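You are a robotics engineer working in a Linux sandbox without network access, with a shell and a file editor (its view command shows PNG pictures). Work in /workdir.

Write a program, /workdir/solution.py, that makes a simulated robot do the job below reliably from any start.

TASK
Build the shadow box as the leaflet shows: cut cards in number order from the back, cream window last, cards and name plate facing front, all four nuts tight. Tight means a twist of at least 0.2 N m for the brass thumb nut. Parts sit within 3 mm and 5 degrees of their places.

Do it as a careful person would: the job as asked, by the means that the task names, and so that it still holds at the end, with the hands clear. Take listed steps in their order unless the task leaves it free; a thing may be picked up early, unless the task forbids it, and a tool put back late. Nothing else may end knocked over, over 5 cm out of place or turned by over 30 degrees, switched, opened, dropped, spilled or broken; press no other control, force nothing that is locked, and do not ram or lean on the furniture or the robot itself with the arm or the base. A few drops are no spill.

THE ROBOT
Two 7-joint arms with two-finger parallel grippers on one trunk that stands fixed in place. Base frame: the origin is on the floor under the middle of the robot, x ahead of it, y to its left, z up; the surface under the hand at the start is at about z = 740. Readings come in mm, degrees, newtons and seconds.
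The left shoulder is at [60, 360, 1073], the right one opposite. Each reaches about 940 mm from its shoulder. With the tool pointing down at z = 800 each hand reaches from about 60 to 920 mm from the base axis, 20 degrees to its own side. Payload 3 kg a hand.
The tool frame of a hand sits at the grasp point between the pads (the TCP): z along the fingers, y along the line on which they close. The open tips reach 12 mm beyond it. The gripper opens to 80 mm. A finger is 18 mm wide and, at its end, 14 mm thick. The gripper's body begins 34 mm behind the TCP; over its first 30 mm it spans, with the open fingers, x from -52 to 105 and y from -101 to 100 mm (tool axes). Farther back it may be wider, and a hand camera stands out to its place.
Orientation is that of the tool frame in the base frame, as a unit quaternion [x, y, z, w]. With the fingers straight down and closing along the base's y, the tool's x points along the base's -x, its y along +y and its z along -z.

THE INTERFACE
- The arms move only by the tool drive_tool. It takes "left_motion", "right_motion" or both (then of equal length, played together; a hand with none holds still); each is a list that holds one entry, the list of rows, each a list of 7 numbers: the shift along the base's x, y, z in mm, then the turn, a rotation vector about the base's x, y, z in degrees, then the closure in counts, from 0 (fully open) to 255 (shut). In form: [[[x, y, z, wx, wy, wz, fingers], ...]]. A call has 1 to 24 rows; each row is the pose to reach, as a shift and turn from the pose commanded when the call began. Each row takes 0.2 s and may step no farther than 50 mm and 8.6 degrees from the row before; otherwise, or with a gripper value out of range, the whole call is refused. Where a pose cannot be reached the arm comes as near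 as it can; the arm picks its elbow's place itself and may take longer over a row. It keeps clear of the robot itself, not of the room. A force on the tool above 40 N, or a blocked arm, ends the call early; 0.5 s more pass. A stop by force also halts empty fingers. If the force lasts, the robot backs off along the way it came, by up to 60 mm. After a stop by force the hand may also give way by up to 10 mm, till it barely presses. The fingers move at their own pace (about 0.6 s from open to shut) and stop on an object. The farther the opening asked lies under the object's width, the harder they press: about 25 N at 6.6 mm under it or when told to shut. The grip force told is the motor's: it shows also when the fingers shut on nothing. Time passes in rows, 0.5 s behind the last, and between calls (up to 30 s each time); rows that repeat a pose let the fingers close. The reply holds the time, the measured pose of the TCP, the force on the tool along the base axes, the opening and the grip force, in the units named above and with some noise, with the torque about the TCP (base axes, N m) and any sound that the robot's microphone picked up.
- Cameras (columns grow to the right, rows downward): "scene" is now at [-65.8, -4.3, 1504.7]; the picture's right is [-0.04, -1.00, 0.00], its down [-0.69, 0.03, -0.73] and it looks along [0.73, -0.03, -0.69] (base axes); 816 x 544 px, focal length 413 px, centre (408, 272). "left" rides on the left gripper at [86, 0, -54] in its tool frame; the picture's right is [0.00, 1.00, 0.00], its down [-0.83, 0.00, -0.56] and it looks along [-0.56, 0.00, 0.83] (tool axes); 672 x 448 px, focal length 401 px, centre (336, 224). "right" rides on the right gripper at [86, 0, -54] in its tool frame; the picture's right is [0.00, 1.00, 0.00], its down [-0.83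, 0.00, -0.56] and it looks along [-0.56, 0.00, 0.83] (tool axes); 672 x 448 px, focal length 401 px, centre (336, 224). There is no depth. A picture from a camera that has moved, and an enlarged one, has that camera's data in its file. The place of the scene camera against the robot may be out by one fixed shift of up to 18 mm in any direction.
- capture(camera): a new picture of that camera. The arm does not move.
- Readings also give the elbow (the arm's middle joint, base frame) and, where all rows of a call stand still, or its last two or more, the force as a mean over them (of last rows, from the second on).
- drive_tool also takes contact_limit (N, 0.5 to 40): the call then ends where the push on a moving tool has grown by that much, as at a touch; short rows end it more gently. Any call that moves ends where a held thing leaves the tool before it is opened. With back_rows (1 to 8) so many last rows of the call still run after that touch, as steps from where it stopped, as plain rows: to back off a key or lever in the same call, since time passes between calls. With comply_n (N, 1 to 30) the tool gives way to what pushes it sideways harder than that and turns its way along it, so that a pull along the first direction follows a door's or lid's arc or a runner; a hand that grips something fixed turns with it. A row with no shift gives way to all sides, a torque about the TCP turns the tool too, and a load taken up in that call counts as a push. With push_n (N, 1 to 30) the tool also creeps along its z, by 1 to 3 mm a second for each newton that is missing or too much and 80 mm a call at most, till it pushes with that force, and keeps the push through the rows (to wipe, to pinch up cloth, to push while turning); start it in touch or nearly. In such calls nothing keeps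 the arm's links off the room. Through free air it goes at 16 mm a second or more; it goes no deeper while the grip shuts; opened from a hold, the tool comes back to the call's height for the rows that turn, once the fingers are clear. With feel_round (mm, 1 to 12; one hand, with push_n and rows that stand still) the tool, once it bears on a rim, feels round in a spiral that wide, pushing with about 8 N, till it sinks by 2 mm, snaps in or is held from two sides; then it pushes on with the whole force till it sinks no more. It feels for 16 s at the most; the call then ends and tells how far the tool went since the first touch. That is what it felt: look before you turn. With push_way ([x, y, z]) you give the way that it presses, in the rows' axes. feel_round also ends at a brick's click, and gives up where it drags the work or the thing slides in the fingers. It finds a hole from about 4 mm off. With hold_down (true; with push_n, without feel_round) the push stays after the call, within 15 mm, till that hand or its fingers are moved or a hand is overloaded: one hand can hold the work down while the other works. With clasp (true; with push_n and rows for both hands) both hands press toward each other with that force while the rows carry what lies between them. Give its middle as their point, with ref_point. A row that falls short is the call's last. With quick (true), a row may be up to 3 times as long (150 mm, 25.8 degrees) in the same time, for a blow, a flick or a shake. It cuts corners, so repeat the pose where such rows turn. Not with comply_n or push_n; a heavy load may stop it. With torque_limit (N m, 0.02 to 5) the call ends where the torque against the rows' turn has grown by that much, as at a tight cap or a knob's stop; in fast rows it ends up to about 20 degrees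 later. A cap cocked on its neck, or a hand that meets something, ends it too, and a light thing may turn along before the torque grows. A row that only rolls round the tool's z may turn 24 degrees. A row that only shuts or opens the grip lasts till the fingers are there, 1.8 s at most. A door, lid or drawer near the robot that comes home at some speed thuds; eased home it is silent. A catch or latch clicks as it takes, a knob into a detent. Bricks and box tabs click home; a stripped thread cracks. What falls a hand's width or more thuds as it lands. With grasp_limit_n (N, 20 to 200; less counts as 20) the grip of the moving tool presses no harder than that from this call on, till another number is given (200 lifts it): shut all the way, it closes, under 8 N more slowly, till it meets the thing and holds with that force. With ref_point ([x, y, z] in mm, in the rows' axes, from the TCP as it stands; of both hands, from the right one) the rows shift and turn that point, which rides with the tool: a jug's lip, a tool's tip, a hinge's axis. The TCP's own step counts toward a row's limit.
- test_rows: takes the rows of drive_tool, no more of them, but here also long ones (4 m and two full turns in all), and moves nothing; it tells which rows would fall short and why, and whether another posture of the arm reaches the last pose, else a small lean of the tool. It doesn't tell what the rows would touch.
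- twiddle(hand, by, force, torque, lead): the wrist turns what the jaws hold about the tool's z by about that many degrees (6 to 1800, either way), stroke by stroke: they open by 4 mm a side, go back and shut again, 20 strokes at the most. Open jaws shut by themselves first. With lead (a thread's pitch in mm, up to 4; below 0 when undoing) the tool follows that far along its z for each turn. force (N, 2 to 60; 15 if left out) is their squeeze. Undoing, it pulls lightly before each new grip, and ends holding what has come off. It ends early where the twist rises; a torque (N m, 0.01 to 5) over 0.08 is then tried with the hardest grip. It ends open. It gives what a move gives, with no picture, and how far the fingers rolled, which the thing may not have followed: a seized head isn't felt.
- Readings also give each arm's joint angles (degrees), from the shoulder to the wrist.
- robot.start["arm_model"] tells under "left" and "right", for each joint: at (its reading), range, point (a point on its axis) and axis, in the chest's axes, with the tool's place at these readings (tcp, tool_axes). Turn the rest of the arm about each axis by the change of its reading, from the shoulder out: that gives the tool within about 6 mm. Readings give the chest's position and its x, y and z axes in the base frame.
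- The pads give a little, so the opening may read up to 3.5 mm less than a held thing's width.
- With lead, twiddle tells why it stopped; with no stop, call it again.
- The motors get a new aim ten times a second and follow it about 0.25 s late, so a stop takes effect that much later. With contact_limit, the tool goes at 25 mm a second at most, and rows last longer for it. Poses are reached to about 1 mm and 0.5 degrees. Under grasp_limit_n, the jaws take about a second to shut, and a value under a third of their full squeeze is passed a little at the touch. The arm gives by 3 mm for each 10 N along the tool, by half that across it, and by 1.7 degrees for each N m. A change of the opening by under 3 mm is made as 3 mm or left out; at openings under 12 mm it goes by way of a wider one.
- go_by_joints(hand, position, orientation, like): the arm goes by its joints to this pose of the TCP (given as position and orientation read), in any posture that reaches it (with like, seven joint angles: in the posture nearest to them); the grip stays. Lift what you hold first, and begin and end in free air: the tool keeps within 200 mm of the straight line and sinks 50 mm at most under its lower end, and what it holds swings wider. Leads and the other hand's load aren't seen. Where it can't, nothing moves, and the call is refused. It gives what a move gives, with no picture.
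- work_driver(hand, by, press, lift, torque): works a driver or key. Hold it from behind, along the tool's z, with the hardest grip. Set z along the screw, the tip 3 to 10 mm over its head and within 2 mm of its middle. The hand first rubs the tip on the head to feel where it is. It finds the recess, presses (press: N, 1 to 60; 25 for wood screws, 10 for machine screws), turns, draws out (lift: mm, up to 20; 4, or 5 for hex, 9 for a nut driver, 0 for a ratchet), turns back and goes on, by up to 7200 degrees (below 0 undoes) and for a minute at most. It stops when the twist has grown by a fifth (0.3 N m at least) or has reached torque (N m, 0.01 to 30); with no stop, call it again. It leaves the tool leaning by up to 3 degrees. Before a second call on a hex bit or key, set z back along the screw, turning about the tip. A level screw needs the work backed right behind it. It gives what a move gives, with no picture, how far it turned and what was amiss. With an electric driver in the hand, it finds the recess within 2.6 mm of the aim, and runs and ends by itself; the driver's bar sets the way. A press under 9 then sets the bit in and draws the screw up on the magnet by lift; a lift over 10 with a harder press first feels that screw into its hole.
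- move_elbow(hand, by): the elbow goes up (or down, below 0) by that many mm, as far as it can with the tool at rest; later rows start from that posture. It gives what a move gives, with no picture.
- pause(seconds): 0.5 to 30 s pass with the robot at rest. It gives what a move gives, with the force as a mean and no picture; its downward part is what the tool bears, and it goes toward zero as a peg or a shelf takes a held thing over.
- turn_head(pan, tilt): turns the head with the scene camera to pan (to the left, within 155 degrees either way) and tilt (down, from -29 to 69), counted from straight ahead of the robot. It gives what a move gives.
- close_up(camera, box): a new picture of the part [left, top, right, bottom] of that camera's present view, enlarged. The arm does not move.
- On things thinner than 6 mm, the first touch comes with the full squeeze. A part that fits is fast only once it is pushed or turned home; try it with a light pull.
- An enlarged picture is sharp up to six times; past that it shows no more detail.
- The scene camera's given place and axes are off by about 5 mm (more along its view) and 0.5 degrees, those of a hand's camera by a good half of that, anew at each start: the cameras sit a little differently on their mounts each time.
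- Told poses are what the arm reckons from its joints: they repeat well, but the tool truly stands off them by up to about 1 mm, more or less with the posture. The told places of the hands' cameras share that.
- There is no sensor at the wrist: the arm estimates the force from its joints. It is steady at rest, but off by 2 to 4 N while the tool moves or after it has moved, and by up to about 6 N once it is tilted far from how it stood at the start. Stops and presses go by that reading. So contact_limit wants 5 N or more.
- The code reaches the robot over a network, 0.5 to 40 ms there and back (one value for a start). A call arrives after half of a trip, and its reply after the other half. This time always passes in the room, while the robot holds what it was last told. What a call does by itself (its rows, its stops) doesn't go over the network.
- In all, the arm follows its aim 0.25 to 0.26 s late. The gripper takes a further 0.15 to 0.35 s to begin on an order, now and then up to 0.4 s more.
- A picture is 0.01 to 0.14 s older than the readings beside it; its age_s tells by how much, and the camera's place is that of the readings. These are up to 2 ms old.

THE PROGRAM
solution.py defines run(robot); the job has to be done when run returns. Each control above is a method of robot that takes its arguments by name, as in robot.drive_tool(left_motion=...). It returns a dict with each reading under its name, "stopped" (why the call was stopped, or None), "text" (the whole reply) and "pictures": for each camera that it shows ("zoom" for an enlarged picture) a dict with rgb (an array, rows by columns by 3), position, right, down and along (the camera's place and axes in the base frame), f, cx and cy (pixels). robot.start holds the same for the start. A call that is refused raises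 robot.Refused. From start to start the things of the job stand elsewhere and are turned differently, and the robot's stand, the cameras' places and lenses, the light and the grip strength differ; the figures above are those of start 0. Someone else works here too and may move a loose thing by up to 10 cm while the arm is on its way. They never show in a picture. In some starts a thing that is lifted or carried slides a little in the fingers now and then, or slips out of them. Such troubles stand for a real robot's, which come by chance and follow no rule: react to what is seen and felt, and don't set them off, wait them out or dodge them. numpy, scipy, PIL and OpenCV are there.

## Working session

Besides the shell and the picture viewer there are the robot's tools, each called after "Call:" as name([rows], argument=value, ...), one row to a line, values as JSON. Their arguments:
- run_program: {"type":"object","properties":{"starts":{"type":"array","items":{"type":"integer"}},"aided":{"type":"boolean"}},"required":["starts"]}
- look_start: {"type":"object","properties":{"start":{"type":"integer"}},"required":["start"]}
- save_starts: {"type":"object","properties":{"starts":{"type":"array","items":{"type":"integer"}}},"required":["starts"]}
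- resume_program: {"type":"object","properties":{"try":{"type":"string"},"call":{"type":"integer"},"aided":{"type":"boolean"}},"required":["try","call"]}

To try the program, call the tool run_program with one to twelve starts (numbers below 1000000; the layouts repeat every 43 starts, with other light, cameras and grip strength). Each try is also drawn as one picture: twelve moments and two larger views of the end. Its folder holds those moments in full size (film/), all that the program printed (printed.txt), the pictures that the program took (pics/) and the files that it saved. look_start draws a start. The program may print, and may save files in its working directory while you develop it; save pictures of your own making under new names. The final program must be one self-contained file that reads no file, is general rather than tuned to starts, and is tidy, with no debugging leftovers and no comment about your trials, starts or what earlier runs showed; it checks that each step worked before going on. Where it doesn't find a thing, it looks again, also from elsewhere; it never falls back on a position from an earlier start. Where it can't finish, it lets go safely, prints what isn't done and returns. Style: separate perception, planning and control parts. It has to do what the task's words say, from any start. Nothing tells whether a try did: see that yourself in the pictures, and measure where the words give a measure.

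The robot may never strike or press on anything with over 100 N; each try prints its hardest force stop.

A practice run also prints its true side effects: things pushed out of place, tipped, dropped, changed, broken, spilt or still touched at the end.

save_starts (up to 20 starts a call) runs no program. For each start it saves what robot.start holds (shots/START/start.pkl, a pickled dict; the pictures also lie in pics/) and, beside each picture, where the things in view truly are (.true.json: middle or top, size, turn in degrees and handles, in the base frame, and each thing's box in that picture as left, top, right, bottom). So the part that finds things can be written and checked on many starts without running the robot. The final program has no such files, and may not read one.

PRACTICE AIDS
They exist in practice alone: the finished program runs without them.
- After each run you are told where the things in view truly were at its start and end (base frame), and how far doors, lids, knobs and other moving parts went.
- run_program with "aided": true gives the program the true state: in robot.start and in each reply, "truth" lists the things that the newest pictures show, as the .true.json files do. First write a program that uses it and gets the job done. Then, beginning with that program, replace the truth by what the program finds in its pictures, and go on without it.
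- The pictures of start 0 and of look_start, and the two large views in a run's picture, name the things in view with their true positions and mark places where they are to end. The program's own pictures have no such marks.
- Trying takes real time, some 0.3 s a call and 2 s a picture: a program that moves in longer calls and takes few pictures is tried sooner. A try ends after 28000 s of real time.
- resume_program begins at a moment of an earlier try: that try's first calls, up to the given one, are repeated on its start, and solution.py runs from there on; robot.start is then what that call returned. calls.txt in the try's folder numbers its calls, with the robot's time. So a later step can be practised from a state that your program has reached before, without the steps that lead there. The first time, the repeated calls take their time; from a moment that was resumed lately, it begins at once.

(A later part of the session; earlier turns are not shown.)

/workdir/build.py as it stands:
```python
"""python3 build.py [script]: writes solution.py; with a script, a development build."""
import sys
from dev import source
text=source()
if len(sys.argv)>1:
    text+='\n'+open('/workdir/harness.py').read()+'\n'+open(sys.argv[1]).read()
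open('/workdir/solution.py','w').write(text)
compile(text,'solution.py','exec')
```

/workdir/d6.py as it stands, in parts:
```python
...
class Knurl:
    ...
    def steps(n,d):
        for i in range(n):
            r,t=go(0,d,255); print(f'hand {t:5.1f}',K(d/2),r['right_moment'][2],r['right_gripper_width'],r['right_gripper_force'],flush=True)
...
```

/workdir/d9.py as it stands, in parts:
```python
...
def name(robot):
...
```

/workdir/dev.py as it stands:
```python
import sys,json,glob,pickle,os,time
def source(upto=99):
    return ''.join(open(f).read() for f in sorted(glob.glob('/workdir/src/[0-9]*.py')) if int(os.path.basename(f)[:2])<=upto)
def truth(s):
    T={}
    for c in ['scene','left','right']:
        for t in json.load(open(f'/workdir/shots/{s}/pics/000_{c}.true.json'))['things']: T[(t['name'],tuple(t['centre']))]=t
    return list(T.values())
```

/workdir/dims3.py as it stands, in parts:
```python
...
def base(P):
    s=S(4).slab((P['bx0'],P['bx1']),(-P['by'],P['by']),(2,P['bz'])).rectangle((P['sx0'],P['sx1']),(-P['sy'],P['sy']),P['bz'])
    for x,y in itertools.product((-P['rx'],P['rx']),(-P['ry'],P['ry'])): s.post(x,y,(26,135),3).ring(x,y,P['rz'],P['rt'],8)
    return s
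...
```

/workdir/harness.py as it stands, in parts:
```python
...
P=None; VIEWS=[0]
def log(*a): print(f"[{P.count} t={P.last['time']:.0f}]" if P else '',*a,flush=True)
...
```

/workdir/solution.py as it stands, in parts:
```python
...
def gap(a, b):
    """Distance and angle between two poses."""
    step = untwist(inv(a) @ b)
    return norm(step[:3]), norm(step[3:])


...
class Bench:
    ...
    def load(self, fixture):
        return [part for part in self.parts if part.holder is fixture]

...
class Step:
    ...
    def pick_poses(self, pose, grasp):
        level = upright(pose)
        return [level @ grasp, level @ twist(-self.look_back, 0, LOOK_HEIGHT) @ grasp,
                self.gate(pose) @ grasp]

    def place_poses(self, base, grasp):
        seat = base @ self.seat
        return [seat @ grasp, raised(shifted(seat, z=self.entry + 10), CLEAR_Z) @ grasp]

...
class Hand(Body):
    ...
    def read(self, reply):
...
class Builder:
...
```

Call:
run_program(starts=[0,5,9,15,20,25,27,36], aided=true)

```text
start 0: the program crashed; ended at 0 s after 0 calls; force stops 0; side effects: none; picture: runs/044_start0/film.png
truly, at the start (base frame, mm): shadow box base middle [723.0, 22.0, 814.0], turned -170.0 degrees; grooved side middle [715.0, 172.0, 808.0], turned 90.0 degrees; grooved side middle [715.0, -369.0, 814.0], turned -90.0 degrees; blue cut card middle [787.0, 287.0, 807.0], turned -90.0 degrees; yellow cut card middle [622.0, 287.0, 807.0], turned -90.0 degrees; purple cut card middle [717.0, 287.0, 807.0], turned -90.0 degrees; teal cut card middle [835.0, 287.0, 807.0], turned -90.0 degrees; beige cut card middle [670.0, 287.0, 807.0], turned -90.0 degrees; brown cut card middle [764.0, 287.0, 807.0], turned -90.0 degrees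; red cut card middle [599.0, 287.0, 807.0], turned -90.0 degrees; white cut card middle [693.0, 287.0, 807.0], turned -90.0 degrees; pink cut card middle [811.0, 287.0, 807.0], turned -90.0 degrees; green cut card middle [646.0, 287.0, 808.0], turned -90.0 degrees; cream window card middle [740.0, 287.0, 808.0], turned -90.0 degrees; clear top plate middle [763.0, -238.0, 784.0], turned -90.0 degrees; brass name plate middle [610.0, -238.0, 769.0], turned -90.0 degrees
truly, at the end (base frame, mm): shadow box base middle [723.0, 22.0, 814.0], turned -170.0 degrees; grooved side middle [715.0, 172.0, 808.0], turned 90.0 degrees; grooved side middle [715.0, -369.0, 814.0], turned -90.0 degrees; blue cut card middle [787.0, 287.0, 807.0], turned -90.0 degrees; yellow cut card middle [622.0, 287.0, 807.0], turned -90.0 degrees; purple cut card middle [717.0, 287.0, 807.0], turned -90.0 degrees; teal cut card middle [835.0, 287.0, 807.0], turned -90.0 degrees; beige cut card middle [670.0, 287.0, 807.0], turned -90.0 degrees; brown cut card middle [764.0, 287.0, 807.0], turned -90.0 degrees; red cut card middle [599.0, 287.0, 807.0], turned -90.0 degrees; white cut card middle [693.0, 287.0, 807.0], turned -90.0 degrees; pink cut card middle [811.0, 287.0, 807.0], turned -90.0 degrees; green cut card middle [646.0, 287.0, 808.0], turned -90.0 degrees; cream window card middle [740.0, 287.0, 808.0], turned -90.0 degrees; clear top plate middle [763.0, -238.0, 784.0], turned -90.0 degrees; brass name plate middle [610.0, -238.0, 769.0], turned -90.0 degrees
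Traceback (most recent call last):
  File "solution.py", line 2007, in run
    b=begin(robot); rng=seeded(robot)
                        ^^^^^^
NameError: name 'seeded' is not defined

start 5: the program crashed; ended at 0 s after 0 calls; force stops 0; side effects: none; picture: runs/044_start5/film.png
truly, at the start (base frame, mm): shadow box base middle [738.0, -18.0, 814.0], turned 5.0 degrees; grooved side middle [765.0, 122.0, 808.0], turned 90.0 degrees; grooved side middle [765.0, -419.0, 814.0], turned -90.0 degrees; blue cut card middle [837.0, 237.0, 807.0], turned -90.0 degrees; yellow cut card middle [672.0, 237.0, 807.0], turned -90.0 degrees; purple cut card middle [767.0, 237.0, 807.0], turned -90.0 degrees; teal cut card middle [885.0, 237.0, 807.0], turned -90.0 degrees; beige cut card middle [720.0, 237.0, 807.0], turned -90.0 degrees; brown cut card middle [814.0, 237.0, 807.0], turned -90.0 degrees; red cut card middle [649.0, 237.0, 807.0], turned -90.0 degrees; white cut card middle [743.0, 237.0, 807.0], turned -90.0 degrees; pink cut card middle [861.0, 237.0, 807.0], turned -90.0 degrees; green cut card middle [696.0, 237.0, 808.0], turned -90.0 degrees; cream window card middle [790.0, 237.0, 808.0], turned -90.0 degrees; clear top plate middle [813.0, -288.0, 784.0], turned -90.0 degrees; brass name plate middle [660.0, -288.0, 769.0], turned -90.0 degrees
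truly, at the end (base frame, mm): shadow box base middle [738.0, -18.0, 814.0], turned 5.0 degrees; grooved side middle [765.0, 122.0, 808.0], turned 90.0 degrees; grooved side middle [765.0, -419.0, 814.0], turned -90.0 degrees; blue cut card middle [837.0, 237.0, 807.0], turned -90.0 degrees; yellow cut card middle [672.0, 237.0, 807.0], turned -90.0 degrees; purple cut card middle [767.0, 237.0, 807.0], turned -90.0 degrees; teal cut card middle [885.0, 237.0, 807.0], turned -90.0 degrees; beige cut card middle [720.0, 237.0, 807.0], turned -90.0 degrees; brown cut card middle [814.0, 237.0, 807.0], turned -90.0 degrees; red cut card middle [649.0, 237.0, 807.0], turned -90.0 degrees; white cut card middle [743.0, 237.0, 807.0], turned -90.0 degrees; pink cut card middle [861.0, 237.0, 807.0], turned -90.0 degrees; green cut card middle [696.0, 237.0, 808.0], turned -90.0 degrees; cream window card middle [790.0, 237.0, 808.0], turned -90.0 degrees; clear top plate middle [813.0, -288.0, 784.0], turned -90.0 degrees; brass name plate middle [660.0, -288.0, 769.0], turned -90.0 degrees
Traceback (most recent call last):
  File "solution.py", line 2007, in run
    b=begin(robot); rng=seeded(robot)
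                        ^^^^^^
NameError: name 'seeded' is not defined

start 9: the program crashed; ended at 0 s after 0 calls; force stops 0; side effects: none; picture: runs/044_start9/film.png
truly, at the start (base frame, mm): shadow box base middle [732.0, -112.0, 814.0], turned 2.0 degrees; grooved side middle [715.0, 22.0, 808.0], turned 90.0 degrees; grooved side middle [711.0, -515.0, 814.0], turned -90.0 degrees; blue cut card middle [787.0, 137.0, 807.0], turned -90.0 degrees; yellow cut card middle [622.0, 137.0, 807.0], turned -90.0 degrees; purple cut card middle [717.0, 137.0, 807.0], turned -90.0 degrees; teal cut card middle [835.0, 137.0, 807.0], turned -90.0 degrees; beige cut card middle [670.0, 137.0, 807.0], turned -90.0 degrees; brown cut card middle [764.0, 137.0, 807.0], turned -90.0 degrees; red cut card middle [599.0, 137.0, 807.0], turned -90.0 degrees; white cut card middle [693.0, 137.0, 807.0], turned -90.0 degrees; pink cut card middle [811.0, 137.0, 807.0], turned -90.0 degrees; green cut card middle [646.0, 137.0, 808.0], turned -90.0 degrees; cream window card middle [740.0, 137.0, 808.0], turned -90.0 degrees; clear top plate middle [759.0, -384.0, 784.0], turned -90.0 degrees; brass name plate middle [606.0, -384.0, 769.0], turned -90.0 degrees
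truly, at the end (base frame, mm): shadow box base middle [732.0, -112.0, 814.0], turned 2.0 degrees; grooved side middle [715.0, 22.0, 808.0], turned 90.0 degrees; grooved side middle [711.0, -515.0, 814.0], turned -90.0 degrees; blue cut card middle [787.0, 137.0, 807.0], turned -90.0 degrees; yellow cut card middle [622.0, 137.0, 807.0], turned -90.0 degrees; purple cut card middle [717.0, 137.0, 807.0], turned -90.0 degrees; teal cut card middle [835.0, 137.0, 807.0], turned -90.0 degrees; beige cut card middle [670.0, 137.0, 807.0], turned -90.0 degrees; brown cut card middle [764.0, 137.0, 807.0], turned -90.0 degrees; red cut card middle [599.0, 137.0, 807.0], turned -90.0 degrees; white cut card middle [693.0, 137.0, 807.0], turned -90.0 degrees; pink cut card middle [811.0, 137.0, 807.0], turned -90.0 degrees; green cut card middle [646.0, 137.0, 808.0], turned -90.0 degrees; cream window card middle [740.0, 137.0, 808.0], turned -90.0 degrees; clear top plate middle [759.0, -384.0, 784.0], turned -90.0 degrees; brass name plate middle [606.0, -384.0, 769.0], turned -90.0 degrees
Traceback (most recent call last):
  File "solution.py", line 2007, in run
    b=begin(robot); rng=seeded(robot)
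                        ^^^^^^
NameError: name 'seeded' is not defined

start 15: the program crashed; ended at 0 s after 0 calls; force stops 0; side effects: none; picture: runs/044_start15/film.png
truly, at the start (base frame, mm): shadow box base middle [639.0, -88.0, 814.0], turned 84.0 degrees; grooved side middle [715.0, 72.0, 808.0], turned 90.0 degrees; grooved side middle [715.0, -469.0, 814.0], turned -90.0 degrees; blue cut card middle [787.0, 187.0, 807.0], turned -90.0 degrees; yellow cut card middle [622.0, 187.0, 807.0], turned -90.0 degrees; purple cut card middle [717.0, 187.0, 807.0], turned -90.0 degrees; teal cut card middle [835.0, 187.0, 807.0], turned -90.0 degrees; beige cut card middle [670.0, 187.0, 807.0], turned -90.0 degrees; brown cut card middle [764.0, 187.0, 807.0], turned -90.0 degrees; red cut card middle [599.0, 187.0, 807.0], turned -90.0 degrees; white cut card middle [693.0, 187.0, 807.0], turned -90.0 degrees; pink cut card middle [811.0, 187.0, 807.0], turned -90.0 degrees; green cut card middle [646.0, 187.0, 808.0], turned -90.0 degrees; cream window card middle [740.0, 187.0, 808.0], turned -90.0 degrees; clear top plate middle [763.0, -338.0, 784.0], turned -90.0 degrees; brass name plate middle [610.0, -338.0, 769.0], turned -90.0 degrees
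truly, at the end (base frame, mm): shadow box base middle [639.0, -88.0, 814.0], turned 84.0 degrees; grooved side middle [715.0, 72.0, 808.0], turned 90.0 degrees; grooved side middle [715.0, -469.0, 814.0], turned -90.0 degrees; blue cut card middle [787.0, 187.0, 807.0], turned -90.0 degrees; yellow cut card middle [622.0, 187.0, 807.0], turned -90.0 degrees; purple cut card middle [717.0, 187.0, 807.0], turned -90.0 degrees; teal cut card middle [835.0, 187.0, 807.0], turned -90.0 degrees; beige cut card middle [670.0, 187.0, 807.0], turned -90.0 degrees; brown cut card middle [764.0, 187.0, 807.0], turned -90.0 degrees; red cut card middle [599.0, 187.0, 807.0], turned -90.0 degrees; white cut card middle [693.0, 187.0, 807.0], turned -90.0 degrees; pink cut card middle [811.0, 187.0, 807.0], turned -90.0 degrees; green cut card middle [646.0, 187.0, 808.0], turned -90.0 degrees; cream window card middle [740.0, 187.0, 808.0], turned -90.0 degrees; clear top plate middle [763.0, -338.0, 784.0], turned -90.0 degrees; brass name plate middle [610.0, -338.0, 769.0], turned -90.0 degrees
Traceback (most recent call last):
  File "solution.py", line 2007, in run
    b=begin(robot); rng=seeded(robot)
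                        ^^^^^^
NameError: name 'seeded' is not defined

start 20: the program crashed; ended at 0 s after 0 calls; force stops 0; side effects: none; picture: runs/044_start20/film.png
truly, at the start (base frame, mm): shadow box base middle [699.0, -138.0, 814.0], turned -98.0 degrees; grooved side middle [715.0, 22.0, 808.0], turned 90.0 degrees; grooved side middle [715.0, -519.0, 814.0], turned -90.0 degrees; blue cut card middle [787.0, 137.0, 807.0], turned -90.0 degrees; yellow cut card middle [622.0, 137.0, 807.0], turned -90.0 degrees; purple cut card middle [717.0, 137.0, 807.0], turned -90.0 degrees; teal cut card middle [835.0, 137.0, 807.0], turned -90.0 degrees; beige cut card middle [670.0, 137.0, 807.0], turned -90.0 degrees; brown cut card middle [764.0, 137.0, 807.0], turned -90.0 degrees; red cut card middle [599.0, 137.0, 807.0], turned -90.0 degrees; white cut card middle [693.0, 137.0, 807.0], turned -90.0 degrees; pink cut card middle [811.0, 137.0, 807.0], turned -90.0 degrees; green cut card middle [646.0, 137.0, 808.0], turned -90.0 degrees; cream window card middle [740.0, 137.0, 808.0], turned -90.0 degrees; clear top plate middle [763.0, -388.0, 784.0], turned -90.0 degrees; brass name plate middle [610.0, -388.0, 769.0], turned -90.0 degrees
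truly, at the end (base frame, mm): shadow box base middle [699.0, -138.0, 814.0], turned -98.0 degrees; grooved side middle [715.0, 22.0, 808.0], turned 90.0 degrees; grooved side middle [715.0, -519.0, 814.0], turned -90.0 degrees; blue cut card middle [787.0, 137.0, 807.0], turned -90.0 degrees; yellow cut card middle [622.0, 137.0, 807.0], turned -90.0 degrees; purple cut card middle [717.0, 137.0, 807.0], turned -90.0 degrees; teal cut card middle [835.0, 137.0, 807.0], turned -90.0 degrees; beige cut card middle [670.0, 137.0, 807.0], turned -90.0 degrees; brown cut card middle [764.0, 137.0, 807.0], turned -90.0 degrees; red cut card middle [599.0, 137.0, 807.0], turned -90.0 degrees; white cut card middle [693.0, 137.0, 807.0], turned -90.0 degrees; pink cut card middle [811.0, 137.0, 807.0], turned -90.0 degrees; green cut card middle [646.0, 137.0, 808.0], turned -90.0 degrees; cream window card middle [740.0, 137.0, 808.0], turned -90.0 degrees; clear top plate middle [763.0, -388.0, 784.0], turned -90.0 degrees; brass name plate middle [610.0, -388.0, 769.0], turned -90.0 degrees
Traceback (most recent call last):
  File "solution.py", line 2007, in run
    b=begin(robot); rng=seeded(robot)
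                        ^^^^^^
NameError: name 'seeded' is not defined

start 25: the program crashed; ended at 0 s after 0 calls; force stops 0; side effects: none; picture: runs/044_start25/film.png
truly, at the start (base frame, mm): shadow box base middle [612.0, -184.0, 814.0], turned 164.0 degrees; grooved side middle [665.0, -28.0, 808.0], turned 90.0 degrees; grooved side middle [665.0, -569.0, 814.0], turned -90.0 degrees; blue cut card middle [737.0, 87.0, 807.0], turned -90.0 degrees; yellow cut card middle [572.0, 87.0, 807.0], turned -90.0 degrees; purple cut card middle [667.0, 87.0, 807.0], turned -90.0 degrees; teal cut card middle [785.0, 87.0, 807.0], turned -90.0 degrees; beige cut card middle [620.0, 87.0, 807.0], turned -90.0 degrees; brown cut card middle [714.0, 87.0, 807.0], turned -90.0 degrees; red cut card middle [549.0, 87.0, 807.0], turned -90.0 degrees; white cut card middle [643.0, 87.0, 807.0], turned -90.0 degrees; pink cut card middle [761.0, 87.0, 807.0], turned -90.0 degrees; green cut card middle [596.0, 87.0, 808.0], turned -90.0 degrees; cream window card middle [690.0, 87.0, 808.0], turned -90.0 degrees; clear top plate middle [713.0, -438.0, 784.0], turned -90.0 degrees; brass name plate middle [560.0, -438.0, 769.0], turned -90.0 degrees
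truly, at the end (base frame, mm): shadow box base middle [612.0, -184.0, 814.0], turned 164.0 degrees; grooved side middle [665.0, -28.0, 808.0], turned 90.0 degrees; grooved side middle [665.0, -569.0, 814.0], turned -90.0 degrees; blue cut card middle [737.0, 87.0, 807.0], turned -90.0 degrees; yellow cut card middle [572.0, 87.0, 807.0], turned -90.0 degrees; purple cut card middle [667.0, 87.0, 807.0], turned -90.0 degrees; teal cut card middle [785.0, 87.0, 807.0], turned -90.0 degrees; beige cut card middle [620.0, 87.0, 807.0], turned -90.0 degrees; brown cut card middle [714.0, 87.0, 807.0], turned -90.0 degrees; red cut card middle [549.0, 87.0, 807.0], turned -90.0 degrees; white cut card middle [643.0, 87.0, 807.0], turned -90.0 degrees; pink cut card middle [761.0, 87.0, 807.0], turned -90.0 degrees; green cut card middle [596.0, 87.0, 808.0], turned -90.0 degrees; cream window card middle [690.0, 87.0, 808.0], turned -90.0 degrees; clear top plate middle [713.0, -438.0, 784.0], turned -90.0 degrees; brass name plate middle [560.0, -438.0, 769.0], turned -90.0 degrees
Traceback (most recent call last):
  File "solution.py", line 2007, in run
    b=begin(robot); rng=seeded(robot)
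                        ^^^^^^
NameError: name 'seeded' is not defined

start 27: the program crashed; ended at 0 s after 0 calls; force stops 0; side effects: none; picture: runs/044_start27/film.png
truly, at the start (base frame, mm): shadow box base middle [627.0, -109.0, 814.0], turned 0.0 degrees; grooved side middle [665.0, 72.0, 808.0], turned 90.0 degrees; grooved side middle [665.0, -469.0, 814.0], turned -90.0 degrees; blue cut card middle [737.0, 187.0, 807.0], turned -90.0 degrees; yellow cut card middle [572.0, 187.0, 807.0], turned -90.0 degrees; purple cut card middle [667.0, 187.0, 807.0], turned -90.0 degrees; teal cut card middle [785.0, 187.0, 807.0], turned -90.0 degrees; beige cut card middle [620.0, 187.0, 807.0], turned -90.0 degrees; brown cut card middle [714.0, 187.0, 807.0], turned -90.0 degrees; red cut card middle [549.0, 187.0, 807.0], turned -90.0 degrees; white cut card middle [643.0, 187.0, 807.0], turned -90.0 degrees; pink cut card middle [761.0, 187.0, 807.0], turned -90.0 degrees; green cut card middle [596.0, 187.0, 808.0], turned -90.0 degrees; cream window card middle [690.0, 187.0, 808.0], turned -90.0 degrees; clear top plate middle [713.0, -338.0, 784.0], turned -90.0 degrees; brass name plate middle [560.0, -338.0, 769.0], turned -90.0 degrees
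truly, at the end (base frame, mm): shadow box base middle [627.0, -109.0, 814.0], turned 0.0 degrees; grooved side middle [665.0, 72.0, 808.0], turned 90.0 degrees; grooved side middle [665.0, -469.0, 814.0], turned -90.0 degrees; blue cut card middle [737.0, 187.0, 807.0], turned -90.0 degrees; yellow cut card middle [572.0, 187.0, 807.0], turned -90.0 degrees; purple cut card middle [667.0, 187.0, 807.0], turned -90.0 degrees; teal cut card middle [785.0, 187.0, 807.0], turned -90.0 degrees; beige cut card middle [620.0, 187.0, 807.0], turned -90.0 degrees; brown cut card middle [714.0, 187.0, 807.0], turned -90.0 degrees; red cut card middle [549.0, 187.0, 807.0], turned -90.0 degrees; white cut card middle [643.0, 187.0, 807.0], turned -90.0 degrees; pink cut card middle [761.0, 187.0, 807.0], turned -90.0 degrees; green cut card middle [596.0, 187.0, 808.0], turned -90.0 degrees; cream window card middle [690.0, 187.0, 808.0], turned -90.0 degrees; clear top plate middle [713.0, -338.0, 784.0], turned -90.0 degrees; brass name plate middle [560.0, -338.0, 769.0], turned -90.0 degrees
Traceback (most recent call last):
  File "solution.py", line 2007, in run
    b=begin(robot); rng=seeded(robot)
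                        ^^^^^^
NameError: name 'seeded' is not defined

start 36: the program crashed; ended at 0 s after 0 calls; force stops 0; side effects: none; picture: runs/044_start36/film.png
truly, at the start (base frame, mm): shadow box base middle [700.0, -37.0, 814.0], turned -100.0 degrees; grooved side middle [715.0, 122.0, 808.0], turned 90.0 degrees; grooved side middle [715.0, -419.0, 814.0], turned -90.0 degrees; blue cut card middle [787.0, 237.0, 807.0], turned -90.0 degrees; yellow cut card middle [622.0, 237.0, 807.0], turned -90.0 degrees; purple cut card middle [717.0, 237.0, 807.0], turned -90.0 degrees; teal cut card middle [835.0, 237.0, 807.0], turned -90.0 degrees; beige cut card middle [670.0, 237.0, 807.0], turned -90.0 degrees; brown cut card middle [764.0, 237.0, 807.0], turned -90.0 degrees; red cut card middle [599.0, 237.0, 807.0], turned -90.0 degrees; white cut card middle [693.0, 237.0, 807.0], turned -90.0 degrees; pink cut card middle [811.0, 237.0, 807.0], turned -90.0 degrees; green cut card middle [646.0, 237.0, 808.0], turned -90.0 degrees; cream window card middle [740.0, 237.0, 808.0], turned -90.0 degrees; clear top plate middle [763.0, -288.0, 784.0], turned -90.0 degrees; brass name plate middle [610.0, -288.0, 769.0], turned -90.0 degrees
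truly, at the end (base frame, mm): shadow box base middle [700.0, -37.0, 814.0], turned -100.0 degrees; grooved side middle [715.0, 122.0, 808.0], turned 90.0 degrees; grooved side middle [715.0, -419.0, 814.0], turned -90.0 degrees; blue cut card middle [787.0, 237.0, 807.0], turned -90.0 degrees; yellow cut card middle [622.0, 237.0, 807.0], turned -90.0 degrees; purple cut card middle [717.0, 237.0, 807.0], turned -90.0 degrees; teal cut card middle [835.0, 237.0, 807.0], turned -90.0 degrees; beige cut card middle [670.0, 237.0, 807.0], turned -90.0 degrees; brown cut card middle [764.0, 237.0, 807.0], turned -90.0 degrees; red cut card middle [599.0, 237.0, 807.0], turned -90.0 degrees; white cut card middle [693.0, 237.0, 807.0], turned -90.0 degrees; pink cut card middle [811.0, 237.0, 807.0], turned -90.0 degrees; green cut card middle [646.0, 237.0, 808.0], turned -90.0 degrees; cream window card middle [740.0, 237.0, 808.0], turned -90.0 degrees; clear top plate middle [763.0, -288.0, 784.0], turned -90.0 degrees; brass name plate middle [610.0, -288.0, 769.0], turned -90.0 degrees
Traceback (most recent call last):
  File "solution.py", line 2007, in run
    b=begin(robot); rng=seeded(robot)
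                        ^^^^^^
NameError: name 'seeded' is not defined
```

```bash
cd /workdir; tail -c 400 harness.py; echo; cat >> harness.py <<'E'

def plan_drops(shares):
    """shares: {step number: share of the carry after which the part is let go}"""
    _l=Builder.lift
    def lift(self,step,grasp):
        i=self.steps.index(step)
        if i in shares:
            level,_,gate=step.pick_poses(step.part.pose,grasp); end=step.place_poses(self.bench.base.pose,grasp)[1]
            total=gap(level,gate)[0]+gap(gate,end)[0]; d=max(30,shares.pop(i)*total)
            P.drop=step.hand.name,d,step.width; log('will drop',step.part.name,'after',round(d),'of',round(total))
        return _l(self,step,grasp)
    Builder.lift=lift
def seeded(robot): return np.random.default_rng(int(abs(robot.start['right_position'][0]*1000+robot.start['pictures']['scene']['f']*7777))%100000)
E
python3 build.py e5.py; cat > lint.py <<'E'
import ast,builtins,sys,symtable
src=open('/workdir/solution.py').read(); top=symtable.symtable(src,'s','exec')
defined={s.get_name() for s in top.get_symbols() if s.is_assigned() or s.is_imported() or s.is_namespace()}|set(dir(builtins))
used=set()
def walk(t):
    for s in t.get_symbols():
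        if s.is_declared_global() and s.is_assigned(): defined.add(s.get_name())
        if s.is_referenced() and (s.is_global() or t is top): used.add(s.get_name())
        if t is not top and t.get_type()=='function' and s.is_local() and not s.is_referenced() and not s.get_name().startswith(('_','.')) and '-u' in sys.argv and not any(s.get_name() in [x.get_name() for x in c.get_symbols()] for c in t.get_children()): print('unused local',t.get_name(),s.get_name())
    for c in t.get_children(): walk(c)
walk(top); print('undefined:',used-defined)
if '-u' in sys.argv:
    print('unused:',defined-used-set(dir(builtins)))
    tree=ast.parse(src); attrs={n.attr for n in ast.walk(tree) if isinstance(n,ast.Attribute) and isinstance(n.ctx,ast.Load)}
    print('unused methods:',[f.name for c in ast.walk(tree) if isinstance(c,ast.ClassDef) for f in c.body if isinstance(f,ast.FunctionDef) and f.name not in attrs and not f.name.startswith('__')])
E
python3 lint.py; grep -c "def dropping" solution.py; python3 - <<'E'
import runpy,pickle
g=runpy.run_path('/workdir/solution.py')
class R: start=pickle.load(open('/workdir/shots/0/start.pkl','rb'))
print(g['seeded'](R).uniform())
E
```

```text
ume=None):
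    global P,B
    P=Proxy(robot); B=Builder(P); wrap_all()
    if resume:
        s=pickle.load(open('/workdir/runs/'+resume,'rb')); P.count=s['count']; restore(B,s)
    return B
def truth(*words):
    r=P.capture(camera='scene')
    for t in r.get('truth',[]):
        if any(w in t['name'] for w in words): print('   truth',t['name'],t['centre'],t['yaw'],t['tilt'],t.get('foot_top_z'))

undefined: set()
1
0.19513144727589815
```

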